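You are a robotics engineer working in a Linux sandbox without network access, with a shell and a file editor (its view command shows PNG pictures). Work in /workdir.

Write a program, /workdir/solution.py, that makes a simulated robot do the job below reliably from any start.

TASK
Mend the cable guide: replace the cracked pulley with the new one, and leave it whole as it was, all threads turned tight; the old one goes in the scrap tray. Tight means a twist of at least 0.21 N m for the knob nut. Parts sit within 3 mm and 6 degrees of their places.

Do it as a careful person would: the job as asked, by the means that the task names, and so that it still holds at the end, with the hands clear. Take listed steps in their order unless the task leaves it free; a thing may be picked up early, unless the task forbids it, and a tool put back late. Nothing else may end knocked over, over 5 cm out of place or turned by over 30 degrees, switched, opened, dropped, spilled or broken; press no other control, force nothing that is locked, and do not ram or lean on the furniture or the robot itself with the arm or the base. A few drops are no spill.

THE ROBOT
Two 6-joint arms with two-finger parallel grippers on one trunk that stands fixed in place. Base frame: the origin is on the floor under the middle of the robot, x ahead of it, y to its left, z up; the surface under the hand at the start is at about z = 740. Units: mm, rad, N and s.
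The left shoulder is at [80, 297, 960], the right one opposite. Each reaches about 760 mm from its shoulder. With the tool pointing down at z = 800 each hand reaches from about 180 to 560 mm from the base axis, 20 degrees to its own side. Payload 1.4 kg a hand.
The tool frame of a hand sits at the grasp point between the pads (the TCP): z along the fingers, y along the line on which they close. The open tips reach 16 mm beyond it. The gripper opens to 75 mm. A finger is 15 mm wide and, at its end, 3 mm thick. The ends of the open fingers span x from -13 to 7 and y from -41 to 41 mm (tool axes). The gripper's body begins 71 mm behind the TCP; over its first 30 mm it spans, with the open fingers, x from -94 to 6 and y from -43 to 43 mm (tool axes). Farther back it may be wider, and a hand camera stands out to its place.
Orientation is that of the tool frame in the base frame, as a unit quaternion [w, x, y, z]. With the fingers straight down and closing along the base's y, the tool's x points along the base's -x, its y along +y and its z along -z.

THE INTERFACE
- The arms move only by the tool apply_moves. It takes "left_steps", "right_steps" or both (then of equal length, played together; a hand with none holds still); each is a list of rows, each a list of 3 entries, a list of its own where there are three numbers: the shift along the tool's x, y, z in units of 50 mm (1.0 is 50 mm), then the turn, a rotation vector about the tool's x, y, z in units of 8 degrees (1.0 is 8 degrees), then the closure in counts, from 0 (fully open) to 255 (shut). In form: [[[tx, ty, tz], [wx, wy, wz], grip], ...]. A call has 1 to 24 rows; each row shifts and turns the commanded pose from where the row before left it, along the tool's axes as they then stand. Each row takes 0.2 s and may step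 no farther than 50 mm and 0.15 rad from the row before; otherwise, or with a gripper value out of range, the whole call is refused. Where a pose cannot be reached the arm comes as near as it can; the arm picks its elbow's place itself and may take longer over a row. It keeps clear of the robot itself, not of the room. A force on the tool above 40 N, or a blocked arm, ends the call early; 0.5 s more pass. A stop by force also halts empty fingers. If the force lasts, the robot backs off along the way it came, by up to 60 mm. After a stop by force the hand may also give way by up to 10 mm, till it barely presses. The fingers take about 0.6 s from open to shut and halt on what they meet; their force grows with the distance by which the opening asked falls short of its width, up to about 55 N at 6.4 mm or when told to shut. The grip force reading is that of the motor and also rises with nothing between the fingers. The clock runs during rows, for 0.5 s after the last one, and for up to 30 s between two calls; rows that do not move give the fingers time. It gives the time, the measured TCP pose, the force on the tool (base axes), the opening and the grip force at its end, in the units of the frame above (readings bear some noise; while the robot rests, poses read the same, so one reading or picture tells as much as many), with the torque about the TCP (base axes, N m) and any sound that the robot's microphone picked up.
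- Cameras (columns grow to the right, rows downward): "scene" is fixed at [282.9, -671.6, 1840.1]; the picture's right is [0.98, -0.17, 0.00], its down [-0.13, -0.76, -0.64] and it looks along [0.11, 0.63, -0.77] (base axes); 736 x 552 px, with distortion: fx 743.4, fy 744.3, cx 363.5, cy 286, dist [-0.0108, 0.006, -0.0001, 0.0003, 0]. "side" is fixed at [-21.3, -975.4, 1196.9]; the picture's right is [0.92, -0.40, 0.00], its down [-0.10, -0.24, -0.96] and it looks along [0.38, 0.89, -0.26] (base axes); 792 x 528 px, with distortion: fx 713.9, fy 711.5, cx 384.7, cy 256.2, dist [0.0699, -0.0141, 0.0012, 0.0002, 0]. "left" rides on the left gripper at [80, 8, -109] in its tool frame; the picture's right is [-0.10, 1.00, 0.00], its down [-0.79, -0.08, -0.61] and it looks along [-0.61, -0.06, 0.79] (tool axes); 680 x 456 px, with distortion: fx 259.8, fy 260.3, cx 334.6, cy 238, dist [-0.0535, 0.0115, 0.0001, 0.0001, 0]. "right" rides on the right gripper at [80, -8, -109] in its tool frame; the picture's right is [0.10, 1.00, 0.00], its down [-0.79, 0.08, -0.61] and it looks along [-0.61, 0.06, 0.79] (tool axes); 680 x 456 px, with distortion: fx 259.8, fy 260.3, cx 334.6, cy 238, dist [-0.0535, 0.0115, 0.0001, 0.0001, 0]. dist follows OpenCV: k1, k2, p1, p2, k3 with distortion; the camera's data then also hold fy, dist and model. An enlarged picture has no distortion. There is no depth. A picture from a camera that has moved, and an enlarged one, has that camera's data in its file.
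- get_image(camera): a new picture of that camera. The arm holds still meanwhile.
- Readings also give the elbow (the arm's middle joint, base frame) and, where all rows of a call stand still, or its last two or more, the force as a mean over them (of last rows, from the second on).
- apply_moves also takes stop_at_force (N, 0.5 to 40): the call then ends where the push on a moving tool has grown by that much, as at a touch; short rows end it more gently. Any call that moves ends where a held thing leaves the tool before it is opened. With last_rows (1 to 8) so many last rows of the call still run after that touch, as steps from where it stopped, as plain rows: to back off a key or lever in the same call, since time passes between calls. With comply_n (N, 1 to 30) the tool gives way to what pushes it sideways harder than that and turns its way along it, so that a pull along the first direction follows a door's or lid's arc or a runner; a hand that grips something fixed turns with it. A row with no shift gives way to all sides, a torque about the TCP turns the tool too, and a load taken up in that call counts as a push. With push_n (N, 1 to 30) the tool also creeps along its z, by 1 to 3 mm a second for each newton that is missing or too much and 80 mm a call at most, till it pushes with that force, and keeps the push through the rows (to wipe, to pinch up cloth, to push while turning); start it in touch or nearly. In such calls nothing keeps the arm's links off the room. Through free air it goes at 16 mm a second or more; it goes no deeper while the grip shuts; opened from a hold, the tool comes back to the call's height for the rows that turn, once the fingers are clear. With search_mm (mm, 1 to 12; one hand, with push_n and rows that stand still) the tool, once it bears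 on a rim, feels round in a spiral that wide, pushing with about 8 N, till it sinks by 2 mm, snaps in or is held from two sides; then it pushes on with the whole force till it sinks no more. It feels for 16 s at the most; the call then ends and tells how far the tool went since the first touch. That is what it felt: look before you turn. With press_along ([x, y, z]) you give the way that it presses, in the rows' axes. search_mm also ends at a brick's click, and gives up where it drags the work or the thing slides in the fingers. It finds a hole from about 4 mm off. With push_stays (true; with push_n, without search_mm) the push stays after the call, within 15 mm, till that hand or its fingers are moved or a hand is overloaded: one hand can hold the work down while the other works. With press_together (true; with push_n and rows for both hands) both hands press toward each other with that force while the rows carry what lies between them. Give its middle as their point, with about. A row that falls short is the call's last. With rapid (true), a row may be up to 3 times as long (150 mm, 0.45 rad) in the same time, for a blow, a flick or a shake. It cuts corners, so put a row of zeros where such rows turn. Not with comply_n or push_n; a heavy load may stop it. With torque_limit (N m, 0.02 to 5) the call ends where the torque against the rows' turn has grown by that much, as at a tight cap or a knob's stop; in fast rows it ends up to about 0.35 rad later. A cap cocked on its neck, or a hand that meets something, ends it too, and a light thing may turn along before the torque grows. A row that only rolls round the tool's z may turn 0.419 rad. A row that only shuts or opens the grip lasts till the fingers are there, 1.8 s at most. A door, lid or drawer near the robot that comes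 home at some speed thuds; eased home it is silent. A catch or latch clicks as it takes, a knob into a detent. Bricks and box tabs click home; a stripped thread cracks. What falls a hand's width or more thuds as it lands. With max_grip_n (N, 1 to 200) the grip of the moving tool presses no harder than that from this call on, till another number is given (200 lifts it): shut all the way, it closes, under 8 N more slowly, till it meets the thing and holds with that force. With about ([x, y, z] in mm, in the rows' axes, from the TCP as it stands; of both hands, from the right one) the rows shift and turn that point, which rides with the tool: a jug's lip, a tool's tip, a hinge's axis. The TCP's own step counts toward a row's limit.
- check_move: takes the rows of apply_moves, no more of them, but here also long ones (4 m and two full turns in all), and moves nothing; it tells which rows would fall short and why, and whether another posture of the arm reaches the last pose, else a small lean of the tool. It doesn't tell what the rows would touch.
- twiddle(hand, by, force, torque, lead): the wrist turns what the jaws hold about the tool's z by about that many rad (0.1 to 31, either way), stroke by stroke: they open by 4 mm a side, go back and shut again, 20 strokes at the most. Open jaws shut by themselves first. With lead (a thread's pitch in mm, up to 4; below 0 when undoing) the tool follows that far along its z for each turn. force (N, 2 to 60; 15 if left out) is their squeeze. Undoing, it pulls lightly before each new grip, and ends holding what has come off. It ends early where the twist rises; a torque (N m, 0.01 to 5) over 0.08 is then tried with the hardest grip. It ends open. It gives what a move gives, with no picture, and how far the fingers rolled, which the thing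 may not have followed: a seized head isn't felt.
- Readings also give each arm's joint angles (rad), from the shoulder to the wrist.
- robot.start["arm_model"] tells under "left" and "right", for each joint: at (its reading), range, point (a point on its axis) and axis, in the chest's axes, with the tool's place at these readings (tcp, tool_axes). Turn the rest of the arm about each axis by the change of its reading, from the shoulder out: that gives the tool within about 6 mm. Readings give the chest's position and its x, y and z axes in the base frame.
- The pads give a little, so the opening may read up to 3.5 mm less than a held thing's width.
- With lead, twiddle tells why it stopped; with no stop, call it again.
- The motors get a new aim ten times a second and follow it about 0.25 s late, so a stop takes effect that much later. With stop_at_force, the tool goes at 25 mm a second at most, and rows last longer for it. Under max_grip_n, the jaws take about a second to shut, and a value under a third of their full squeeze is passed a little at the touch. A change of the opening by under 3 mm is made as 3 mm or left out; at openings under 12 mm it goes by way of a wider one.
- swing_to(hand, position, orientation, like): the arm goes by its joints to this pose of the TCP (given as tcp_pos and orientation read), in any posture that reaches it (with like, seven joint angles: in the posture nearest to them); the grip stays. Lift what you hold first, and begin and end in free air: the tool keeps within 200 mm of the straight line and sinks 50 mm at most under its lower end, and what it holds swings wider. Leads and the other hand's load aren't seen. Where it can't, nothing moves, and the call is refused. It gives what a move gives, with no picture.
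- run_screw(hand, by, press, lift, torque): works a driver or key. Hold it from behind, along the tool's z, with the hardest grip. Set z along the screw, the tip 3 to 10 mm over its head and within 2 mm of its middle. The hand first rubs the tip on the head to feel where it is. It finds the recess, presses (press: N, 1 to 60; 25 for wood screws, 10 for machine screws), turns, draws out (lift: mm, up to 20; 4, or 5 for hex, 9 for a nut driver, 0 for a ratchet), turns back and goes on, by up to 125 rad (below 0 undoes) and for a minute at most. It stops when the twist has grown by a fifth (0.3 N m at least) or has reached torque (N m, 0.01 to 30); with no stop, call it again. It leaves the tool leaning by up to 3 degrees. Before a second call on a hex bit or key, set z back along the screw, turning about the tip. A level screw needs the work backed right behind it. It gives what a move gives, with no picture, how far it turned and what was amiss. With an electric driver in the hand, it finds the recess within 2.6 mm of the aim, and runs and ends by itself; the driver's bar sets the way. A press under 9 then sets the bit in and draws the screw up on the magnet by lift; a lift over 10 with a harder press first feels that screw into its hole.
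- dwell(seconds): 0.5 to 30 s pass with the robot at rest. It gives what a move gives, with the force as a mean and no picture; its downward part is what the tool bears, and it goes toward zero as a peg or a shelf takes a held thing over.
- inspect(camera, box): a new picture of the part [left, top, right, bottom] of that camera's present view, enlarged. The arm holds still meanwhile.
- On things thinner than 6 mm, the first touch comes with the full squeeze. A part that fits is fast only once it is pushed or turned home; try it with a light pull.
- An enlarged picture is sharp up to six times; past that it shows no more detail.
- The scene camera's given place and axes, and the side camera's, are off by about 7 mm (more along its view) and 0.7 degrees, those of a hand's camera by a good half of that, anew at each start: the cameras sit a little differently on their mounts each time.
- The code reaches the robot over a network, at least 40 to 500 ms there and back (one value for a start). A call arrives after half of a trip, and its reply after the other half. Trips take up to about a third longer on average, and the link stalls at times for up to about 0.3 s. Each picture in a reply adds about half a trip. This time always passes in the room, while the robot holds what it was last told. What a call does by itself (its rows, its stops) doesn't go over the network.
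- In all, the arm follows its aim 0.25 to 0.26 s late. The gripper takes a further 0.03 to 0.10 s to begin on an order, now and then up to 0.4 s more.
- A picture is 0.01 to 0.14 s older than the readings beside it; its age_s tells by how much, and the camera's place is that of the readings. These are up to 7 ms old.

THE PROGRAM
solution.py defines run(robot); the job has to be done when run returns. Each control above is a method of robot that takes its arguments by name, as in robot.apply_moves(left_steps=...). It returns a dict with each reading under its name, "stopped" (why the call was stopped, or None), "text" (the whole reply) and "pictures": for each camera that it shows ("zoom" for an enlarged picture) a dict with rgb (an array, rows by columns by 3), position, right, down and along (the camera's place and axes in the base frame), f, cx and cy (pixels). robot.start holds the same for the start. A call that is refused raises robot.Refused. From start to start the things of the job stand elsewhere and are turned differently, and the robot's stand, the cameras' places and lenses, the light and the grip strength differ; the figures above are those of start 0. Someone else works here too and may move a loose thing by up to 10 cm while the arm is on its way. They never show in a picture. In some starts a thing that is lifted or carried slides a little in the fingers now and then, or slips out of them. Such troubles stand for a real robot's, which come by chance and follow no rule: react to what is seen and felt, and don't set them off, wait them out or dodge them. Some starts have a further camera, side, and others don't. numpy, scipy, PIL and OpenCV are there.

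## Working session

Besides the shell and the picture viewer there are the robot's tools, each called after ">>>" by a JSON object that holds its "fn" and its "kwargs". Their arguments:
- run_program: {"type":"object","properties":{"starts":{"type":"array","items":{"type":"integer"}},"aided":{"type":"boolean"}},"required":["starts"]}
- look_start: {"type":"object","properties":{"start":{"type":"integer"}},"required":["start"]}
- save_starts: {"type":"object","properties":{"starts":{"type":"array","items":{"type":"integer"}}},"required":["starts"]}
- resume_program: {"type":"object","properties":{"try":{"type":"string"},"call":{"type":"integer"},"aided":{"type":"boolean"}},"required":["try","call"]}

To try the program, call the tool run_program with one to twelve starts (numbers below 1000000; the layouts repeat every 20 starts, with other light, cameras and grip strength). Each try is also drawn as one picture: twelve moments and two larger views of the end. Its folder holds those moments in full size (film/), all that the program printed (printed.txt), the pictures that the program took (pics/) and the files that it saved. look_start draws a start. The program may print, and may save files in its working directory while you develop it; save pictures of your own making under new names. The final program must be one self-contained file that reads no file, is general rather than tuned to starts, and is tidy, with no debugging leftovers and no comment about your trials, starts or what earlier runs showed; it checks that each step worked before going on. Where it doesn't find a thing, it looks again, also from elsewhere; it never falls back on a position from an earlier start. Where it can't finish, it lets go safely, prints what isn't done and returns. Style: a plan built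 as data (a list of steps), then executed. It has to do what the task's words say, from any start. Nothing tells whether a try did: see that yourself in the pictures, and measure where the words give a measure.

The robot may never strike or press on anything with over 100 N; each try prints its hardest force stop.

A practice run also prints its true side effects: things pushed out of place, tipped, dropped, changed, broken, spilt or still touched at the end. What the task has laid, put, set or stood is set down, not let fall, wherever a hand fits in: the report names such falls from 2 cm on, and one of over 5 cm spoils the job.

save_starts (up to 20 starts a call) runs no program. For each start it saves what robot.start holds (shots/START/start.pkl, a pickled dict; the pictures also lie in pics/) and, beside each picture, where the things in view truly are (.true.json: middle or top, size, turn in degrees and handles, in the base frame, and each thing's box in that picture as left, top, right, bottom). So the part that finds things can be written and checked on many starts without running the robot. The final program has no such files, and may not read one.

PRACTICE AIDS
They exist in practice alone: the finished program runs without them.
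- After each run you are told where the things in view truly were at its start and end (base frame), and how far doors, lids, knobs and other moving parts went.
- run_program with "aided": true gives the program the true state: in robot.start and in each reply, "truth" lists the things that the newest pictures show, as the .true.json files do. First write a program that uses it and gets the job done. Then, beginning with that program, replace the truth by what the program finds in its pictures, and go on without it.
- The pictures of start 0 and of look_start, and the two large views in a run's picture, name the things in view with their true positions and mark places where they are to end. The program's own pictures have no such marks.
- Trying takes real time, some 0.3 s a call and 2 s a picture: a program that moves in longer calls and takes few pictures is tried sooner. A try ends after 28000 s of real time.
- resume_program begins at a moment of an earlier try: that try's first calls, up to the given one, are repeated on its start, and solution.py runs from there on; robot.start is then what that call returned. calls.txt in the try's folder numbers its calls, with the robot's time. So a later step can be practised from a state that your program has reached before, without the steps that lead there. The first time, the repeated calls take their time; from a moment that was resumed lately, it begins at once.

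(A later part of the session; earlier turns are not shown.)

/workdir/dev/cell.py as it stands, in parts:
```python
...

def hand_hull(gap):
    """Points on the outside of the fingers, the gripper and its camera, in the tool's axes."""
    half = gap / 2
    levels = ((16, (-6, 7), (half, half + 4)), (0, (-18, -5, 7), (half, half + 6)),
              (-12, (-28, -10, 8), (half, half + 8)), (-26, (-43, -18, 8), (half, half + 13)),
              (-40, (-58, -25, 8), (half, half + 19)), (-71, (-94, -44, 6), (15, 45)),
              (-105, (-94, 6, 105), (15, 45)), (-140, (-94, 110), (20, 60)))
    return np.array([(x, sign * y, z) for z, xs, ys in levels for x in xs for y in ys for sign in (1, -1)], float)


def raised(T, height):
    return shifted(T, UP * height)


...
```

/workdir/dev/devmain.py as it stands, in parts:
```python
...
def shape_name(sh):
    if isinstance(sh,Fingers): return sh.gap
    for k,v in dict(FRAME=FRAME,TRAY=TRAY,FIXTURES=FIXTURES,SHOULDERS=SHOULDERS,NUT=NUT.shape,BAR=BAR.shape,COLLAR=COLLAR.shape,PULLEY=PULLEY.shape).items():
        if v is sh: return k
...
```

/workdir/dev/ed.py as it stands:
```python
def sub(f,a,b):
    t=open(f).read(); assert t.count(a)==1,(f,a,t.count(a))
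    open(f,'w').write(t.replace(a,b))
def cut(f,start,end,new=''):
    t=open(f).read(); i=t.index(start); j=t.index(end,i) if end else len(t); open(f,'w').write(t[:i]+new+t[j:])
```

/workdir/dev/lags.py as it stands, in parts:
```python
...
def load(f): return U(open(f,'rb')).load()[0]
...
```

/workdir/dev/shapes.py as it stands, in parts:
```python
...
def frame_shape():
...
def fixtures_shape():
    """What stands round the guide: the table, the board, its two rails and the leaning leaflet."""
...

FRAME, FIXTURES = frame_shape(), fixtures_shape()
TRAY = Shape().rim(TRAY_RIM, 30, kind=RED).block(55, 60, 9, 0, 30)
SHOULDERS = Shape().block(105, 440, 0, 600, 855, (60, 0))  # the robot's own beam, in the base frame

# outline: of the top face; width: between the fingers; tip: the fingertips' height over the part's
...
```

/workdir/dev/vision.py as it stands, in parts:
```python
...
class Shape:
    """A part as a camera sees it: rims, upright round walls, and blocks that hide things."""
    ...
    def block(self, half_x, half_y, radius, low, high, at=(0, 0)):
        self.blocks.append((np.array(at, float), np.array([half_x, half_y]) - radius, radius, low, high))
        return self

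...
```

```bash
cd /workdir; for s in 1 2 3 7 8 10 11 13 15 16 17 18; do echo "== $s"; grep -E "\(tray\)" runs/020_start$s/log.txt | cut -c1-170; done; ls runs/020_start17; cat runs/020_start17/printed.txt | tail -30
```

```text
== 1
   1    5   (tray) [372.0, -365.0, 768.0] -90.0
== 2
   1    5   (tray) [422.0, -165.0, 768.0] -90.0
== 3
   1    5   (tray) [472.0, -265.0, 768.0] -90.0
== 7
   1    5   (tray) [372.0, -215.0, 768.0] -90.0
== 8
   1    5   (tray) [472.0, -265.0, 768.0] -90.0
== 10
   1    5   (tray) [422.0, -215.0, 768.0] -90.0
== 11
   1    4   (tray) [472.0, -365.0, 768.0] -90.0
== 13
   1    5   (tray) [422.0, -315.0, 768.0] -90.0
== 15
   1    4   (tray) [522.0, -315.0, 768.0] -90.0
== 16
   1    5   (tray) [422.0, -365.0, 768.0] -90.0
 261  535   (tray) [422.0, -368.0, 768.0] -90.0
 631 1206   (tray) [422.0, -367.0, 768.0] -90.0
== 17
   1    5   (tray) [372.0, -265.0, 768.0] -90.0
 308  706   (tray) [370.0, -265.0, 768.0] -90.0
 321  726   (tray) [367.0, -265.0, 768.0] -90.0
 683 1462   (tray) [366.0, -265.0, 768.0] -90.0
== 18
   1    5   (tray) [472.0, -215.0, 768.0] -90.0
calls.txt
film
film.png
log.txt
pics
printed.txt
records.pkl
solution.py
state00.json
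state00.pkl
state01.json
state01.pkl
state02.json
state02.pkl
state03.json
state03.pkl
state04.json
state04.pkl
state05.json
state05.pkl
state06.json
state06.pkl
state07.json
state07.pkl
state08.json
state08.pkl
state09.json
state09.pkl
state10.json
state10.pkl
state11.json
state11.pkl
state12.json
state12.pkl
state13.json
state13.pkl
state14.json
state14.pkl
state15.json
state15.pkl
state16.json
state16.pkl
state17.json
state17.pkl
state18.json
state18.pkl
wall 5607
```

```bash
cd /workdir; grep -A22 -E "^== (306|308|319|321) " runs/020_start17/texts.txt | cut -c1-220 | head -120
```

```text
grep: runs/020_start17/texts.txt: No such file or directory
```

```bash
cd /workdir; sed -n '300,325p' runs/020_start17/calls.txt | cut -c1-200; ls runs/020_start17/film runs/020_start17/pics | head -40; python3 -c "
import json
for t in json.load(open('shots/17/pics/000_scene.true.json'))['things']: print(t)"
```

```text
300 694.8 s apply_moves
301 695.1 s inspect
302 697.5 s apply_moves
303 697.8 s inspect
304 700.0 s apply_moves
305 700.3 s inspect
306 703.4 s apply_moves
307 703.8 s inspect
308 706.3 s apply_moves
309 706.6 s inspect
310 709.4 s apply_moves
311 709.7 s inspect
312 712.0 s apply_moves
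313 712.3 s inspect
314 714.7 s apply_moves
315 716.3 s apply_moves
316 717.9 s apply_moves
317 719.5 s apply_moves
318 719.8 s inspect
319 722.7 s apply_moves
320 723.1 s inspect
321 725.7 s apply_moves
322 726.1 s inspect
323 728.6 s apply_moves
324 728.9 s inspect
325 731.0 s apply_moves
runs/020_start17/film:
00_0s.png
01_52s.png
02_99s.png
03_139s.png
04_220s.png
05_349s.png
06_536s.png
07_703s.png
08_869s.png
09_1018s.png
10_1259s.png
11_1534s.png

runs/020_start17/pics:
000_left.json
000_left.png
000_right.json
000_right.png
000_scene.json
000_scene.png
000_side.json
000_side.png
004_zoom.json
004_zoom.png
005_zoom.json
005_zoom.png
008_zoom.json
008_zoom.png
011_zoom.json
011_zoom.png
014_zoom.json
014_zoom.png
015_zoom.json
015_zoom.png
018_zoom.json
018_zoom.png
020_zoom.json
020_zoom.png
022_zoom.json
{'name': 'new pulley', 'centre': [364.0, 351.0, 762.0], 'size': [52.0, 52.0, 18.0], 'yaw': -17.0, 'tilt': 0, 'foot_top_z': [753.0, 771.0], 'box': [558, 404, 597, 442]}
{'name': 'cover bar', 'centre': [332.0, 15.0, 795.0], 'size': [146.0, 34.0, 8.0], 'yaw': -90.0, 'tilt': 0, 'foot_top_z': [791.0, 799.0], 'box': [303, 350, 399, 384]}
{'name': 'knob nut', 'centre': [332.0, 71.0, 807.0], 'size': [29.0, 29.0, 16.0], 'yaw': -90.0, 'tilt': 0, 'foot_top_z': [799.0, 815.0], 'box': [380, 359, 401, 381]}
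{'name': 'knob nut', 'centre': [332.0, -41.0, 807.0], 'size': [29.0, 29.0, 16.0], 'yaw': -90.0, 'tilt': 0, 'foot_top_z': [799.0, 815.0], 'box': [302, 349, 324, 371]}
{'name': 'cracked pulley', 'centre': [332.0, 15.0, 772.0], 'size': [52.0, 52.0, 18.0], 'yaw': -90.0, 'tilt': 0, 'foot_top_z': [763.0, 781.0], 'box': [337, 351, 367, 388]}
{'name': 'guide scrap', 'top': [372.0, -265.0, 757.0], 'size': [114.0, 104.0], 'yaw': -90.0}
{'name': 'guide frame', 'centre': [332.0, 15.0, 785.0], 'size': [160.0, 76.0, 64.0], 'yaw': -90.0, 'tilt': 0, 'foot_top_z': [753.0, 817.0], 'box': [297, 340, 403, 402]}
{'name': 'scrap tray', 'centre': [372.0, -265.0, 768.0], 'size': [120.0, 110.0, 30.0], 'yaw': -90.0, 'tilt': 0, 'foot_top_z': [753.0, 783.0], 'box': [114, 329, 203, 414]}
{'name': 'guide parts board', 'centre': [302.0, 15.0, 751.0], 'size': [700.0, 270.0, 22.0], 'yaw': -90.0, 'tilt': 0, 'foot_top_z': [740.0, 761.0], 'box': [111, 244, 590, 476]}
{'name': 'guide leaflet', 'centre': [546.0, -10.0, 873.0], 'size': [420.0, 193.0, 265.0], 'yaw': -90.0, 'tilt': 0, 'foot_top_z': [740.0, 1005.0], 'box': [93, 430, 484, 573]}
```

View /workdir/runs/020_start17/film.png

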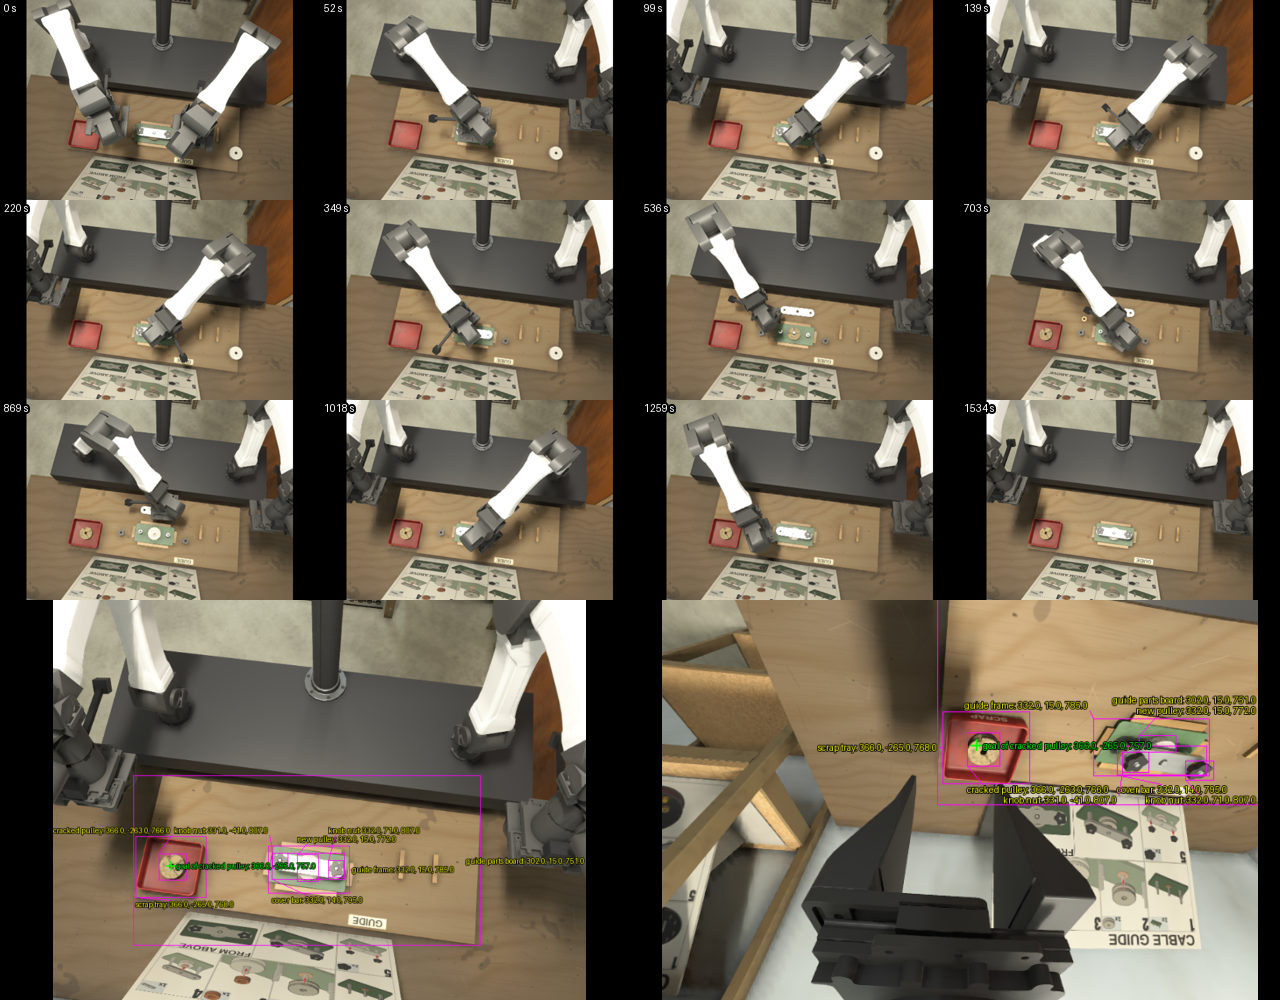

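```bash
cd /workdir; grep -h -i "out of reach" runs/02[1-4]*/texts.txt | cut -c1-520 | head -8; grep -h -B1 -A16 -m1 -i "out of reach" runs/021*/texts.txt | cut -c1-300 | head -40; cat dev/e5.py | head -60
```

```text
left hand out of reach, approached as far as the arm can: row 17 (row 17: the arm would meet the robot's body; short by 3.0 mm and 0.017 rad)
left hand out of reach, approached as far as the arm can: row 2 (row 2: the arm would meet the robot's body; short by 4.0 mm and 0.0 rad)
left hand out of reach, approached as far as the arm can: row 5 (row 5: the arm would meet the robot's body; short by 4.0 mm and 0.0 rad)
right hand out of reach, approached as far as the arm can: row 2 (row 2: the arm would meet the robot's body; short by 8.0 mm and 0.017 rad)
right hand out of reach, approached as far as the arm can: row 6 (row 6: the arm would meet the robot's body; short by 3.0 mm and 0.0 rad)
right hand out of reach, approached as far as the arm can: row 2 (row 2: the arm would meet the robot's body; short by 12.0 mm and 0.017 rad)
right hand out of reach, approached as far as the arm can: row 2 (row 2: the arm would meet the robot's body; short by 13.0 mm and 0.017 rad)
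right hand out of reach, approached as far as the arm can: row 2 (row 2: the arm would meet the robot's body; short by 11.0 mm and 0.017 rad)
import re
def rows_for(arm,poses):
    last=arm.nominal.forward(arm.aim)[0]; rows=[]
    for T in poses:
        r=inv(last)@T; rows.append([(r[:3,3]/50).round(6).tolist(),(rotvec(r[:3,:3])/(8*DEG)).round(6).tolist(),arm.closure]); last=T
    return rows
def expM(self):
    out=[]; n=0
    for arm,gap in ((self.arms[1],70),(self.arms[0],40)):
        self.engage_only(arm); arm.grip(gap); sg=1 if arm.side=='left' else -1
        for y in (-60,60,180,300,450):
            for roll in (-110,-90,-45,0,45,90,110):
                for lean,z in ((11,1),(11,40),(11,100),(-10,1),(30,1),(0,160)):
                    if gap==40 and (lean,z) not in((11,1),(11,100)): continue
                    h=arm.bearing(np.array([250,sg*y,0]))+roll*DEG
                    P=[flat(x,sg*y,BOARD_Z,h)@hand_over(z,0,lean*DEG) for x in range(340,129,-10)]
                    top=raised(P[0],100); mid=arm.sweep(arm.pose,top,1000,10)[0]
                    r=self.robot.check_move(**{arm.side+'_steps':rows_for(arm,[between(arm.pose,top,.5),top]+P)})
                    t=r['text']; n+=1
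                    if n<4: note(t, list(r.keys()))
                    out.append((arm.side,gap,sg*y,roll,lean,z,h,t))
    pickle.dump(out,open('map.pkl','wb'))
Job.expM=expM
PLAN=[('expM',)]

def eo(self,arm):
    self.rest(self.other(arm)); arm.resting=False; self.rest(arm); arm.resting=False
Job.engage_only=eo
```

```bash
cd /workdir; for s in 2 3 7 8 10 11 13 15 16 17 18; do echo "== $s"; grep -E "STEP 1[0-7]|dipped|down \[" runs/020_start$s/log.txt | awk '/STEP 10/{f=1} f' | grep -v "set down" | sed -E 's/^ *[0-9]+ +[0-9]+ +//; s/wall.*//' | awk '/STEP/{printf "\n%s %s %s: ",$3,$4,$5; next} {gsub(/\[ */,"["); gsub(/ +/," "); printf "%s | ",$0}' | grep -v tighten | cut -c1-400; done
```

```text
== 2

mount new pulley: dipped [0.8 -0.9 3.2] [-4.2 2.8 2.8] | down [0.5 -0.5 -0.1] [3.6 -0.3 6.5] | 
mount collar : dipped [0.5 -1. 1.5] [-6.3 2.2 3. ] | dipped [0.8 -1.2 5.2] [-5. 2.5 1.9] | down [-0.2 -0. -0.7] [1.8 0.6 3.5] | 
mount cover bar: dipped [1.2 -0.6 2.6] [-3.3 0.3 2.3] | down [0.3 -0.2 2. ] [0.5 0. 4.1] | 
mount left nut: dipped [0.3 -0.1 1.9] [-5.7 1.6 2. ] | dipped [1. -0.4 4.5] [-5.8 2.4 2.1] | down [-0.9 -0.1 -0.8] [8.4 -1.9 -0.6] | 
mount right nut: dipped [0.4 -0.1 0.8] [-4.3 2.4 1.7] | dipped [0.6 -0.3 1.3] [-3.1 1.5 2.6] | dipped [0.5 -0.5 1.1] [-3.3 1.7 1.2] | dipped [0.9 -0.8 2.4] [-3.7 2.3 1.9] | down [0.3 0.2 -0.6] [0.8 -2.5 2.6] | 
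withdraw  : 
== 3

mount new pulley: dipped [1. -0.1 3.2] [-8.4 6.7 1. ] | down [-0. -0.1 -1.1] [0.8 -1.1 2.9] | 
mount collar : dipped [0.3 -0.5 0.7] [-2.8 2.1 3.7] | dipped [0.7 -0.8 5. ] [-6.1 4.4 2.2] | down [-0.4 -0.2 0.3] [3.1 -1.2 4.3] | 
mount cover bar: dipped [0.8 0.1 1.9] [-7.1 5.2 2. ] | dipped [0.7 0.2 2.3] [-9.1 7.2 1.4] | dipped [0.6 -0.7 2.2] [-6. 2.5 0.9] | dipped [0.5 -0.7 2.5] [-5. 3.2 1.3] | dipped [0.1 0. 1.6] [-2.2 1.4 1.5] | dipped [0.4 -0.3 2.6] [-7.9 6. 1.7] | down [-0.6 -0.6 1.2] [-2.1 2.5 1.8] | 
mount left nut: dipped [0.3 -0.7 1.8] [-3.8 1.7 2. ] | dipped [1.3 -1.4 5.6] [-7. 3.5 1.7] | down [-0.3 -0.9 -0.1] [13.2 -6.7 0.3] | 
mount right nut: dipped [1. 0.9 4.6] [-5.8 -3.7 1.5] | down [-0.2 0.3 -1.2] [10.1 8.4 -0.4] | 
withdraw  : 
== 7

mount new pulley: dipped [1. -0.6 5.2] [-2.8 2.2 2.3] | down [0.5 -0. -0.4] [2.1 0. 7.4] | 
mount collar : dipped [0.7 -0.9 6. ] [-5.8 4.7 1.5] | down [-0.2 0. 0.1] [3.1 -0.6 6.9] | 
mount cover bar: dipped [0.7 -0.6 4.3] [-2.5 0.7 2.2] | down [-0.5 0.3 0.3] [2.8 -2.1 6.7] | 
mount left nut: dipped [1. -1. 4.1] [-2.4 1.3 1.6] | down [-0.3 -0.3 -0.6] [8.2 -5.1 -1. ] | 
mount right nut: dipped [0.5 -0.8 3.3] [-4.9 4.2 0.4] | down [-0.3 0.2 -2.1] [1.1 -0.5 3.4] | 
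withdraw  : 
== 8

mount new pulley: dipped [0.8 0.1 2. ] [-4.3 3.2 3.2] | dipped [0.7 0. 8.6] [-8. 7.7 1.4] | down [-0.2 0.8 0.2] [1.7 0.3 4.7] | 
mount collar : dipped [-0.1 0.4 1.2] [-2.9 3.3 2.1] | dipped [0.2 0.3 2. ] [-4.5 3.4 1.8] | down [-0.4 1.3 -1.6] [1.9 0.2 3.9] | 
mount cover bar: dipped [0.9 -0.6 6.2] [-8.9 7. -0.8] | down [0.4 0.1 0.6] [3.7 -3. 5.8] | 
mount left nut: dipped [1. -0.7 4.7] [-7.1 4.5 1. ] | down [-0.4 -0.7 -0.8] [6.5 -3.4 2.2] | 
mount right nut: dipped [1.2 1.2 4.9] [-6.4 -4.6 1.2] | down [0. 0.7 -1.3] [7.9 8.5 -0.3] | 
withdraw  : 
== 10

mount new pulley: dipped [0.7 -0.6 2.7] [-2.8 2.5 2. ] | down [-0.1 -0. -0.2] [-0.1 -0.1 6.2] | 
mount collar : dipped [0.3 -0.5 1.3] [-3.2 2.8 3.6] | dipped [0.2 -0.4 5.2] [-3.9 2.2 1.4] | down [-0.7 0. 0. ] [3.1 -1.4 6.3] | 
mount cover bar: dipped [0.5 -0.1 2.9] [-3.2 2.7 1.3] | down [-0.7 0.2 0.7] [1.8 -0.4 4.3] | 
mount left nut: dipped [1.3 -1.1 4.8] [-5.4 3.1 1.4] | down [-0.2 -0.7 -0.3] [0.9 1.6 5.7] | 
mount right nut: dipped [0.5 1. 2.7] [-2.7 -3.7 1.9] | down [0.2 0.1 -0.5] [0.5 0.5 4.8] | 
withdraw  : 
== 11

mount new pulley: dipped [1. 0.5 1.7] [-3.7 -1.9 4. ] | dipped [1.3 0.7 4.3] [-2.5 -2.1 2. ] | down [0.5 0.1 -0.2] [2.5 3.1 6.6] | 
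mount collar : dipped [0.6 0.3 3.7] [-4.9 -1.9 2.7] | down [-0.1 -0.9 0.3] [2.2 2.7 5.8] | 
mount cover bar: dipped [0.7 0.6 1.4] [-5.7 -2.3 2. ] | dipped [0.7 0.6 1.7] [-3.5 -1.9 3.3] | dipped [-0.1 -0.1 1.8] [-4.6 -3.1 2.6] | dipped [-0.1 -0.1 1.8] [-6.7 -3.1 1.6] | dipped [0.5 0.4 1.9] [-3.7 -2.8 1.1] | dipped [1.4 1. 5.9] [-7.9 -5.2 -0.2] | down [-0.3 -1. -2.1] [0.2 -1.6 2.6] | 
mount left nut: dipped [1.4 0.4 3. ] [-5.9 -3.8 1.7] | down [0. -0.2 -0.1] [10.3 9.6 -1.2] | 
mount right nut: dipped [1.7 0.7 4. ] [-6.3 -1.9 1.5] | down [0.3 0.4 -0.7] [8.7 4.3 4.6] | 
withdraw  : 
== 13

mount new pulley: dipped [0.9 0.6 4.4] [-6.8 -4.5 0.9] | down [0.4 -0.3 -0.3] [-1.8 0.1 2.5] | 
mount collar : dipped [0.6 0.4 0.9] [-3.8 -2.8 2.8] | dipped [0.5 0.3 1.1] [-2.3 -2.7 2.1] | dipped [0.1 0.2 2.7] [-4.2 -3.5 1. ] | down [-0.7 -0.3 -1.5] [1.9 0.4 3.4] | 
mount cover bar: dipped [1.1 -0.1 2.4] [-3. -3.2 1.4] | down [-0.6 -0.9 -0.9] [1.1 0.4 3.4] | 
mount left nut: dipped [-0.7 0.2 0.2] [-2.4 2. 3.3] | dipped [-0.6 0.1 0.6] [-4.9 4.1 4.2] | dipped [0.4 -0.4 2.1] [-3.5 3.4 1.7] | down [0.5 -0.7 0.1] [1.4 -1.9 5. ] | 
mount right nut: dipped [0.9 0.8 5.2] [-6.5 -4.7 0.2] | down [-0.6 -0. -0.9] [6.1 3.9 -2.1] | 
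withdraw  : 
== 15

mount new pulley: dipped [0.8 0.8 3.1] [-7.1 -4.5 1.4] | down [-0. -0.2 -0.5] [-1.1 0.3 3.5] | 
mount collar : dipped [0.6 0.4 2.4] [-5.7 -1.9 2.4] | down [-0.4 -1. -1. ] [-3.4 -0.4 3.8] | 
mount cover bar: dipped [-0.1 0.1 2.5] [-2.3 -1.6 2.4] | down [-0.2 -0.9 -0.9] [2.1 0.3 2.9] | 
mount left nut: dipped [-0.4 0.6 1. ] [-11.2 6.8 0.2] | dipped [-0.4 0.6 1. ] [-4.2 2. 2. ] | dipped [-0.4 0. -0.9] [2.9 -2.1 3.3] | dipped [0.9 -1. 1.4] [-9.3 6.3 0.2] | dipped [-0.6 0.2 -1.8] [-1.2 1.9 2.9] | dipped [-0.2 -0. 0.1] [-10.3 5.5 2.7] | dipped [0.3 0.4 0.8] [-11.5 8. 0.5] | dipped [0.6 0. 5.3] [-15.1 11.6 -0.9] | down [0.5 0.1 -0.4] [7.8 -4.9 -2.7] | 
mount right nut: dipped [1.2 0.2 3.8] [-10.3 -3.6 0. ] | down [-0.7 0.2 -1.6] [5.8 2.9 0.4] | 
withdraw  : 
== 16

mount new pulley: dipped [1. 0.9 4.6] [-4.2 -2.3 1.3] | down [0.3 0.7 -0.7] [3. 1.5 6.3] | 
mount collar : dipped [0.6 -0. 2.7] [-0.2 -0.5 3.2] | down [0.3 -0.1 -0.1] [-0.5 -1.6 5.2] | 
mount cover bar: dipped [1.3 0.6 4.5] [-3. -0.6 1.4] | down [0.2 -0.3 1. ] [2.4 0.2 4.7] | 
mount left nut: dipped [0.2 0.6 1.7] [-3.7 -2.3 2.6] | dipped [0.1 0.9 1.9] [-3.1 -2. 2.5] | dipped [-0.2 -0.1 0.4] [-2.3 -1.8 2.6] | dipped [1. 0.8 4.3] [-4.9 -2.3 1.6] | down [-0.4 0.4 -0.1] [1.2 0. 4.6] | 
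mount right nut: dipped [1.1 1. 3.4] [-5.7 -1.9 1.5] | down [0.1 0.4 -0.8] [1.7 -1.1 5.4] | 
withdraw  : 
== 17

mount new pulley: dipped [0.6 0.7 1.3] [-3.5 -2.9 2.4] | dipped [0.6 0.8 1.5] [-1.5 -0.7 1.6] | dipped [0.4 0.6 1.6] [-4.5 -4.3 1.1] | dipped [0.4 0.6 2. ] [-4.7 -5.2 1.8] | dipped [0.3 -0. -0.3] [-2.3 -2.9 3.5] | dipped [0.3 0. -0.2] [-1.2 -2. 4.5] | dipped [0.3 0.1 0.9] [-5.4 -6. 1. ] | dipped [0.3 0.2 1.2] [-3.2 -4. 1.2] | dipped [-0.3 0.1 -0. ] [-4.6 -5.7 2.9] | dipped [-0.1 1.2 2.1] [-4.6 -5.
mount collar : dipped [0.2 0.4 1.2] [-2. -2. 3.] | dipped [0.1 0.4 6.3] [-4.5 -5.1 2.1] | down [-0.5 -0.8 0.4] [0.6 -1.2 5.1] | 
mount cover bar: dipped [-0. 0.8 0.9] [-1.6 -1.2 2.7] | dipped [-0.1 0.7 1.4] [0.2 0.4 3. ] | dipped [0.5 0.7 2. ] [-4.8 -4.9 1.2] | dipped [0.2 0.8 2.1] [-1.6 -0.9 2.9] | dipped [1.1 0.8 2.4] [-1.3 -1.8 2.3] | down [-0.6 -0.5 -0.2] [0.7 0.5 2.9] | 
mount left nut: dipped [1.1 -1. 2.5] [-2. 1.5 2.6] | down [0.3 -0.8 -0.2] [-0.2 -2. 6.1] | 
mount right nut: dipped [0.9 1.3 3.3] [-5.1 -3.6 1.8] | down [0.1 -0.2 -1.1] [3.7 3. 2.6] | 
withdraw  : 
== 18

mount new pulley: dipped [0.9 -0.4 2.1] [-1.7 1.7 2.3] | down [-0.4 0.3 -0.1] [3. -1.3 6.2] | 
mount collar : dipped [0.5 0.1 1.2] [-3.5 2.9 2.3] | dipped [0.3 0.1 5.4] [-4.3 2.4 2.4] | down [-0.1 0.3 0.2] [0.8 -0.6 4.2] | 
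mount cover bar: dipped [1.2 -0.5 2. ] [-5.1 1.8 1.4] | dipped [1.1 -0.5 3.7] [-3.4 2.1 1.6] | down [-0.3 0.3 0.1] [2.6 -1. 5.2] | 
mount left nut: dipped [1.5 -0.4 6.5] [-8.5 3.1 -0.2] | down [-0.2 0.4 -0.8] [3.4 -1.7 1.8] | 
mount right nut: dipped [1.1 0.8 3.7] [-7.3 -6.5 1. ] | down [0.3 0.6 -0.8] [11.8 10.4 0.5] | 
withdraw  : 
```

```bash
cd /workdir/dev; mkdir -p bak; cp arm.py cell.py job.py shapes.py bak/; cat > p1.py <<'EOF'
from ed import *
# ---- shapes
sub('shapes.py','''FRAME, FIXTURES = frame_shape(), fixtures_shape()
''','''def body_shape():
    """The robot's beam and the feet of its arms, with the margin that it keeps round them (base frame)."""
    shape = Shape().block(115, 450, 0, 600, 865, (60, 0))
    for y in (300, -300):
        shape.block(48, 48, 48, 855, 1000, (60, y))
    return shape


def hand_hull(gap):
    """Points on the outside of the fingers, the gripper and its camera, in the tool's axes."""
    half = gap / 2
    levels = ((16, (-6, 7), (half, half + 4)), (0, (-18, -5, 7), (half, half + 6)),
              (-12, (-28, -10, 8), (half, half + 8)), (-26, (-43, -18, 8), (half, half + 13)),
              (-40, (-58, -25, 8), (half, half + 19)), (-71, (-94, -44, 6), (15, 45)),
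              (-105, (-94, 6, 105), (15, 45)), (-140, (-94, 110), (20, 60)))
    return np.array([(x, sign * y, z) for z, xs, ys in levels for x in xs for y in ys for sign in (1, -1)], float)


FRAME, FIXTURES, BODY = frame_shape(), fixtures_shape(), body_shape()
''')
sub('shapes.py','''SHOULDERS = Shape().block(105, 440, 0, 600, 855, (60, 0))  # the robot's own beam, in the base frame
''','')
cut('cell.py','def hand_hull(gap):','def raised(')
sub('devmain.py','SHOULDERS=SHOULDERS','BODY=BODY')
EOF
python3 p1.py; cat t15.py
```

```text
import sys,pickle,re; sys.path.insert(0,'/workdir')
from solution import *
import collections
out=pickle.load(open(f'/workdir/runs/{sys.argv[1]}/map.pkl','rb'))
tab=collections.defaultdict(list)
for side,gap,y,roll,lean,z,h,t in out:
    m=re.search(r'\(row (\d+): ([^;]*);',t)
    if not m: s='   -    '
    else:
        k=int(m.group(1)); why='B' if 'body' in m.group(2) else 'O' if 'other' in m.group(2) else 'S' if 'itself' in m.group(2) else '?'
        if why=='?': why='J' if 'joint' in m.group(2) else '?'
        x=340-10*(k-3); hand=flat(x,y,BOARD_Z,h)@hand_over(z,0,lean*DEG)
        s='%s%3d:%3d'%(why,x,SHOULDERS.distance(apply(hand,hand_hull(gap))).min())
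    tab[side,gap,lean,z,y].append(s)
for k in sorted(tab): print('%-28s'%(k,),*tab[k])
print(collections.Counter(re.sub(r'\d+','',(re.search(r'\(row \d+: ([^;]*);',o[-1]) or [0,'ok'])[1]) for o in out))
```

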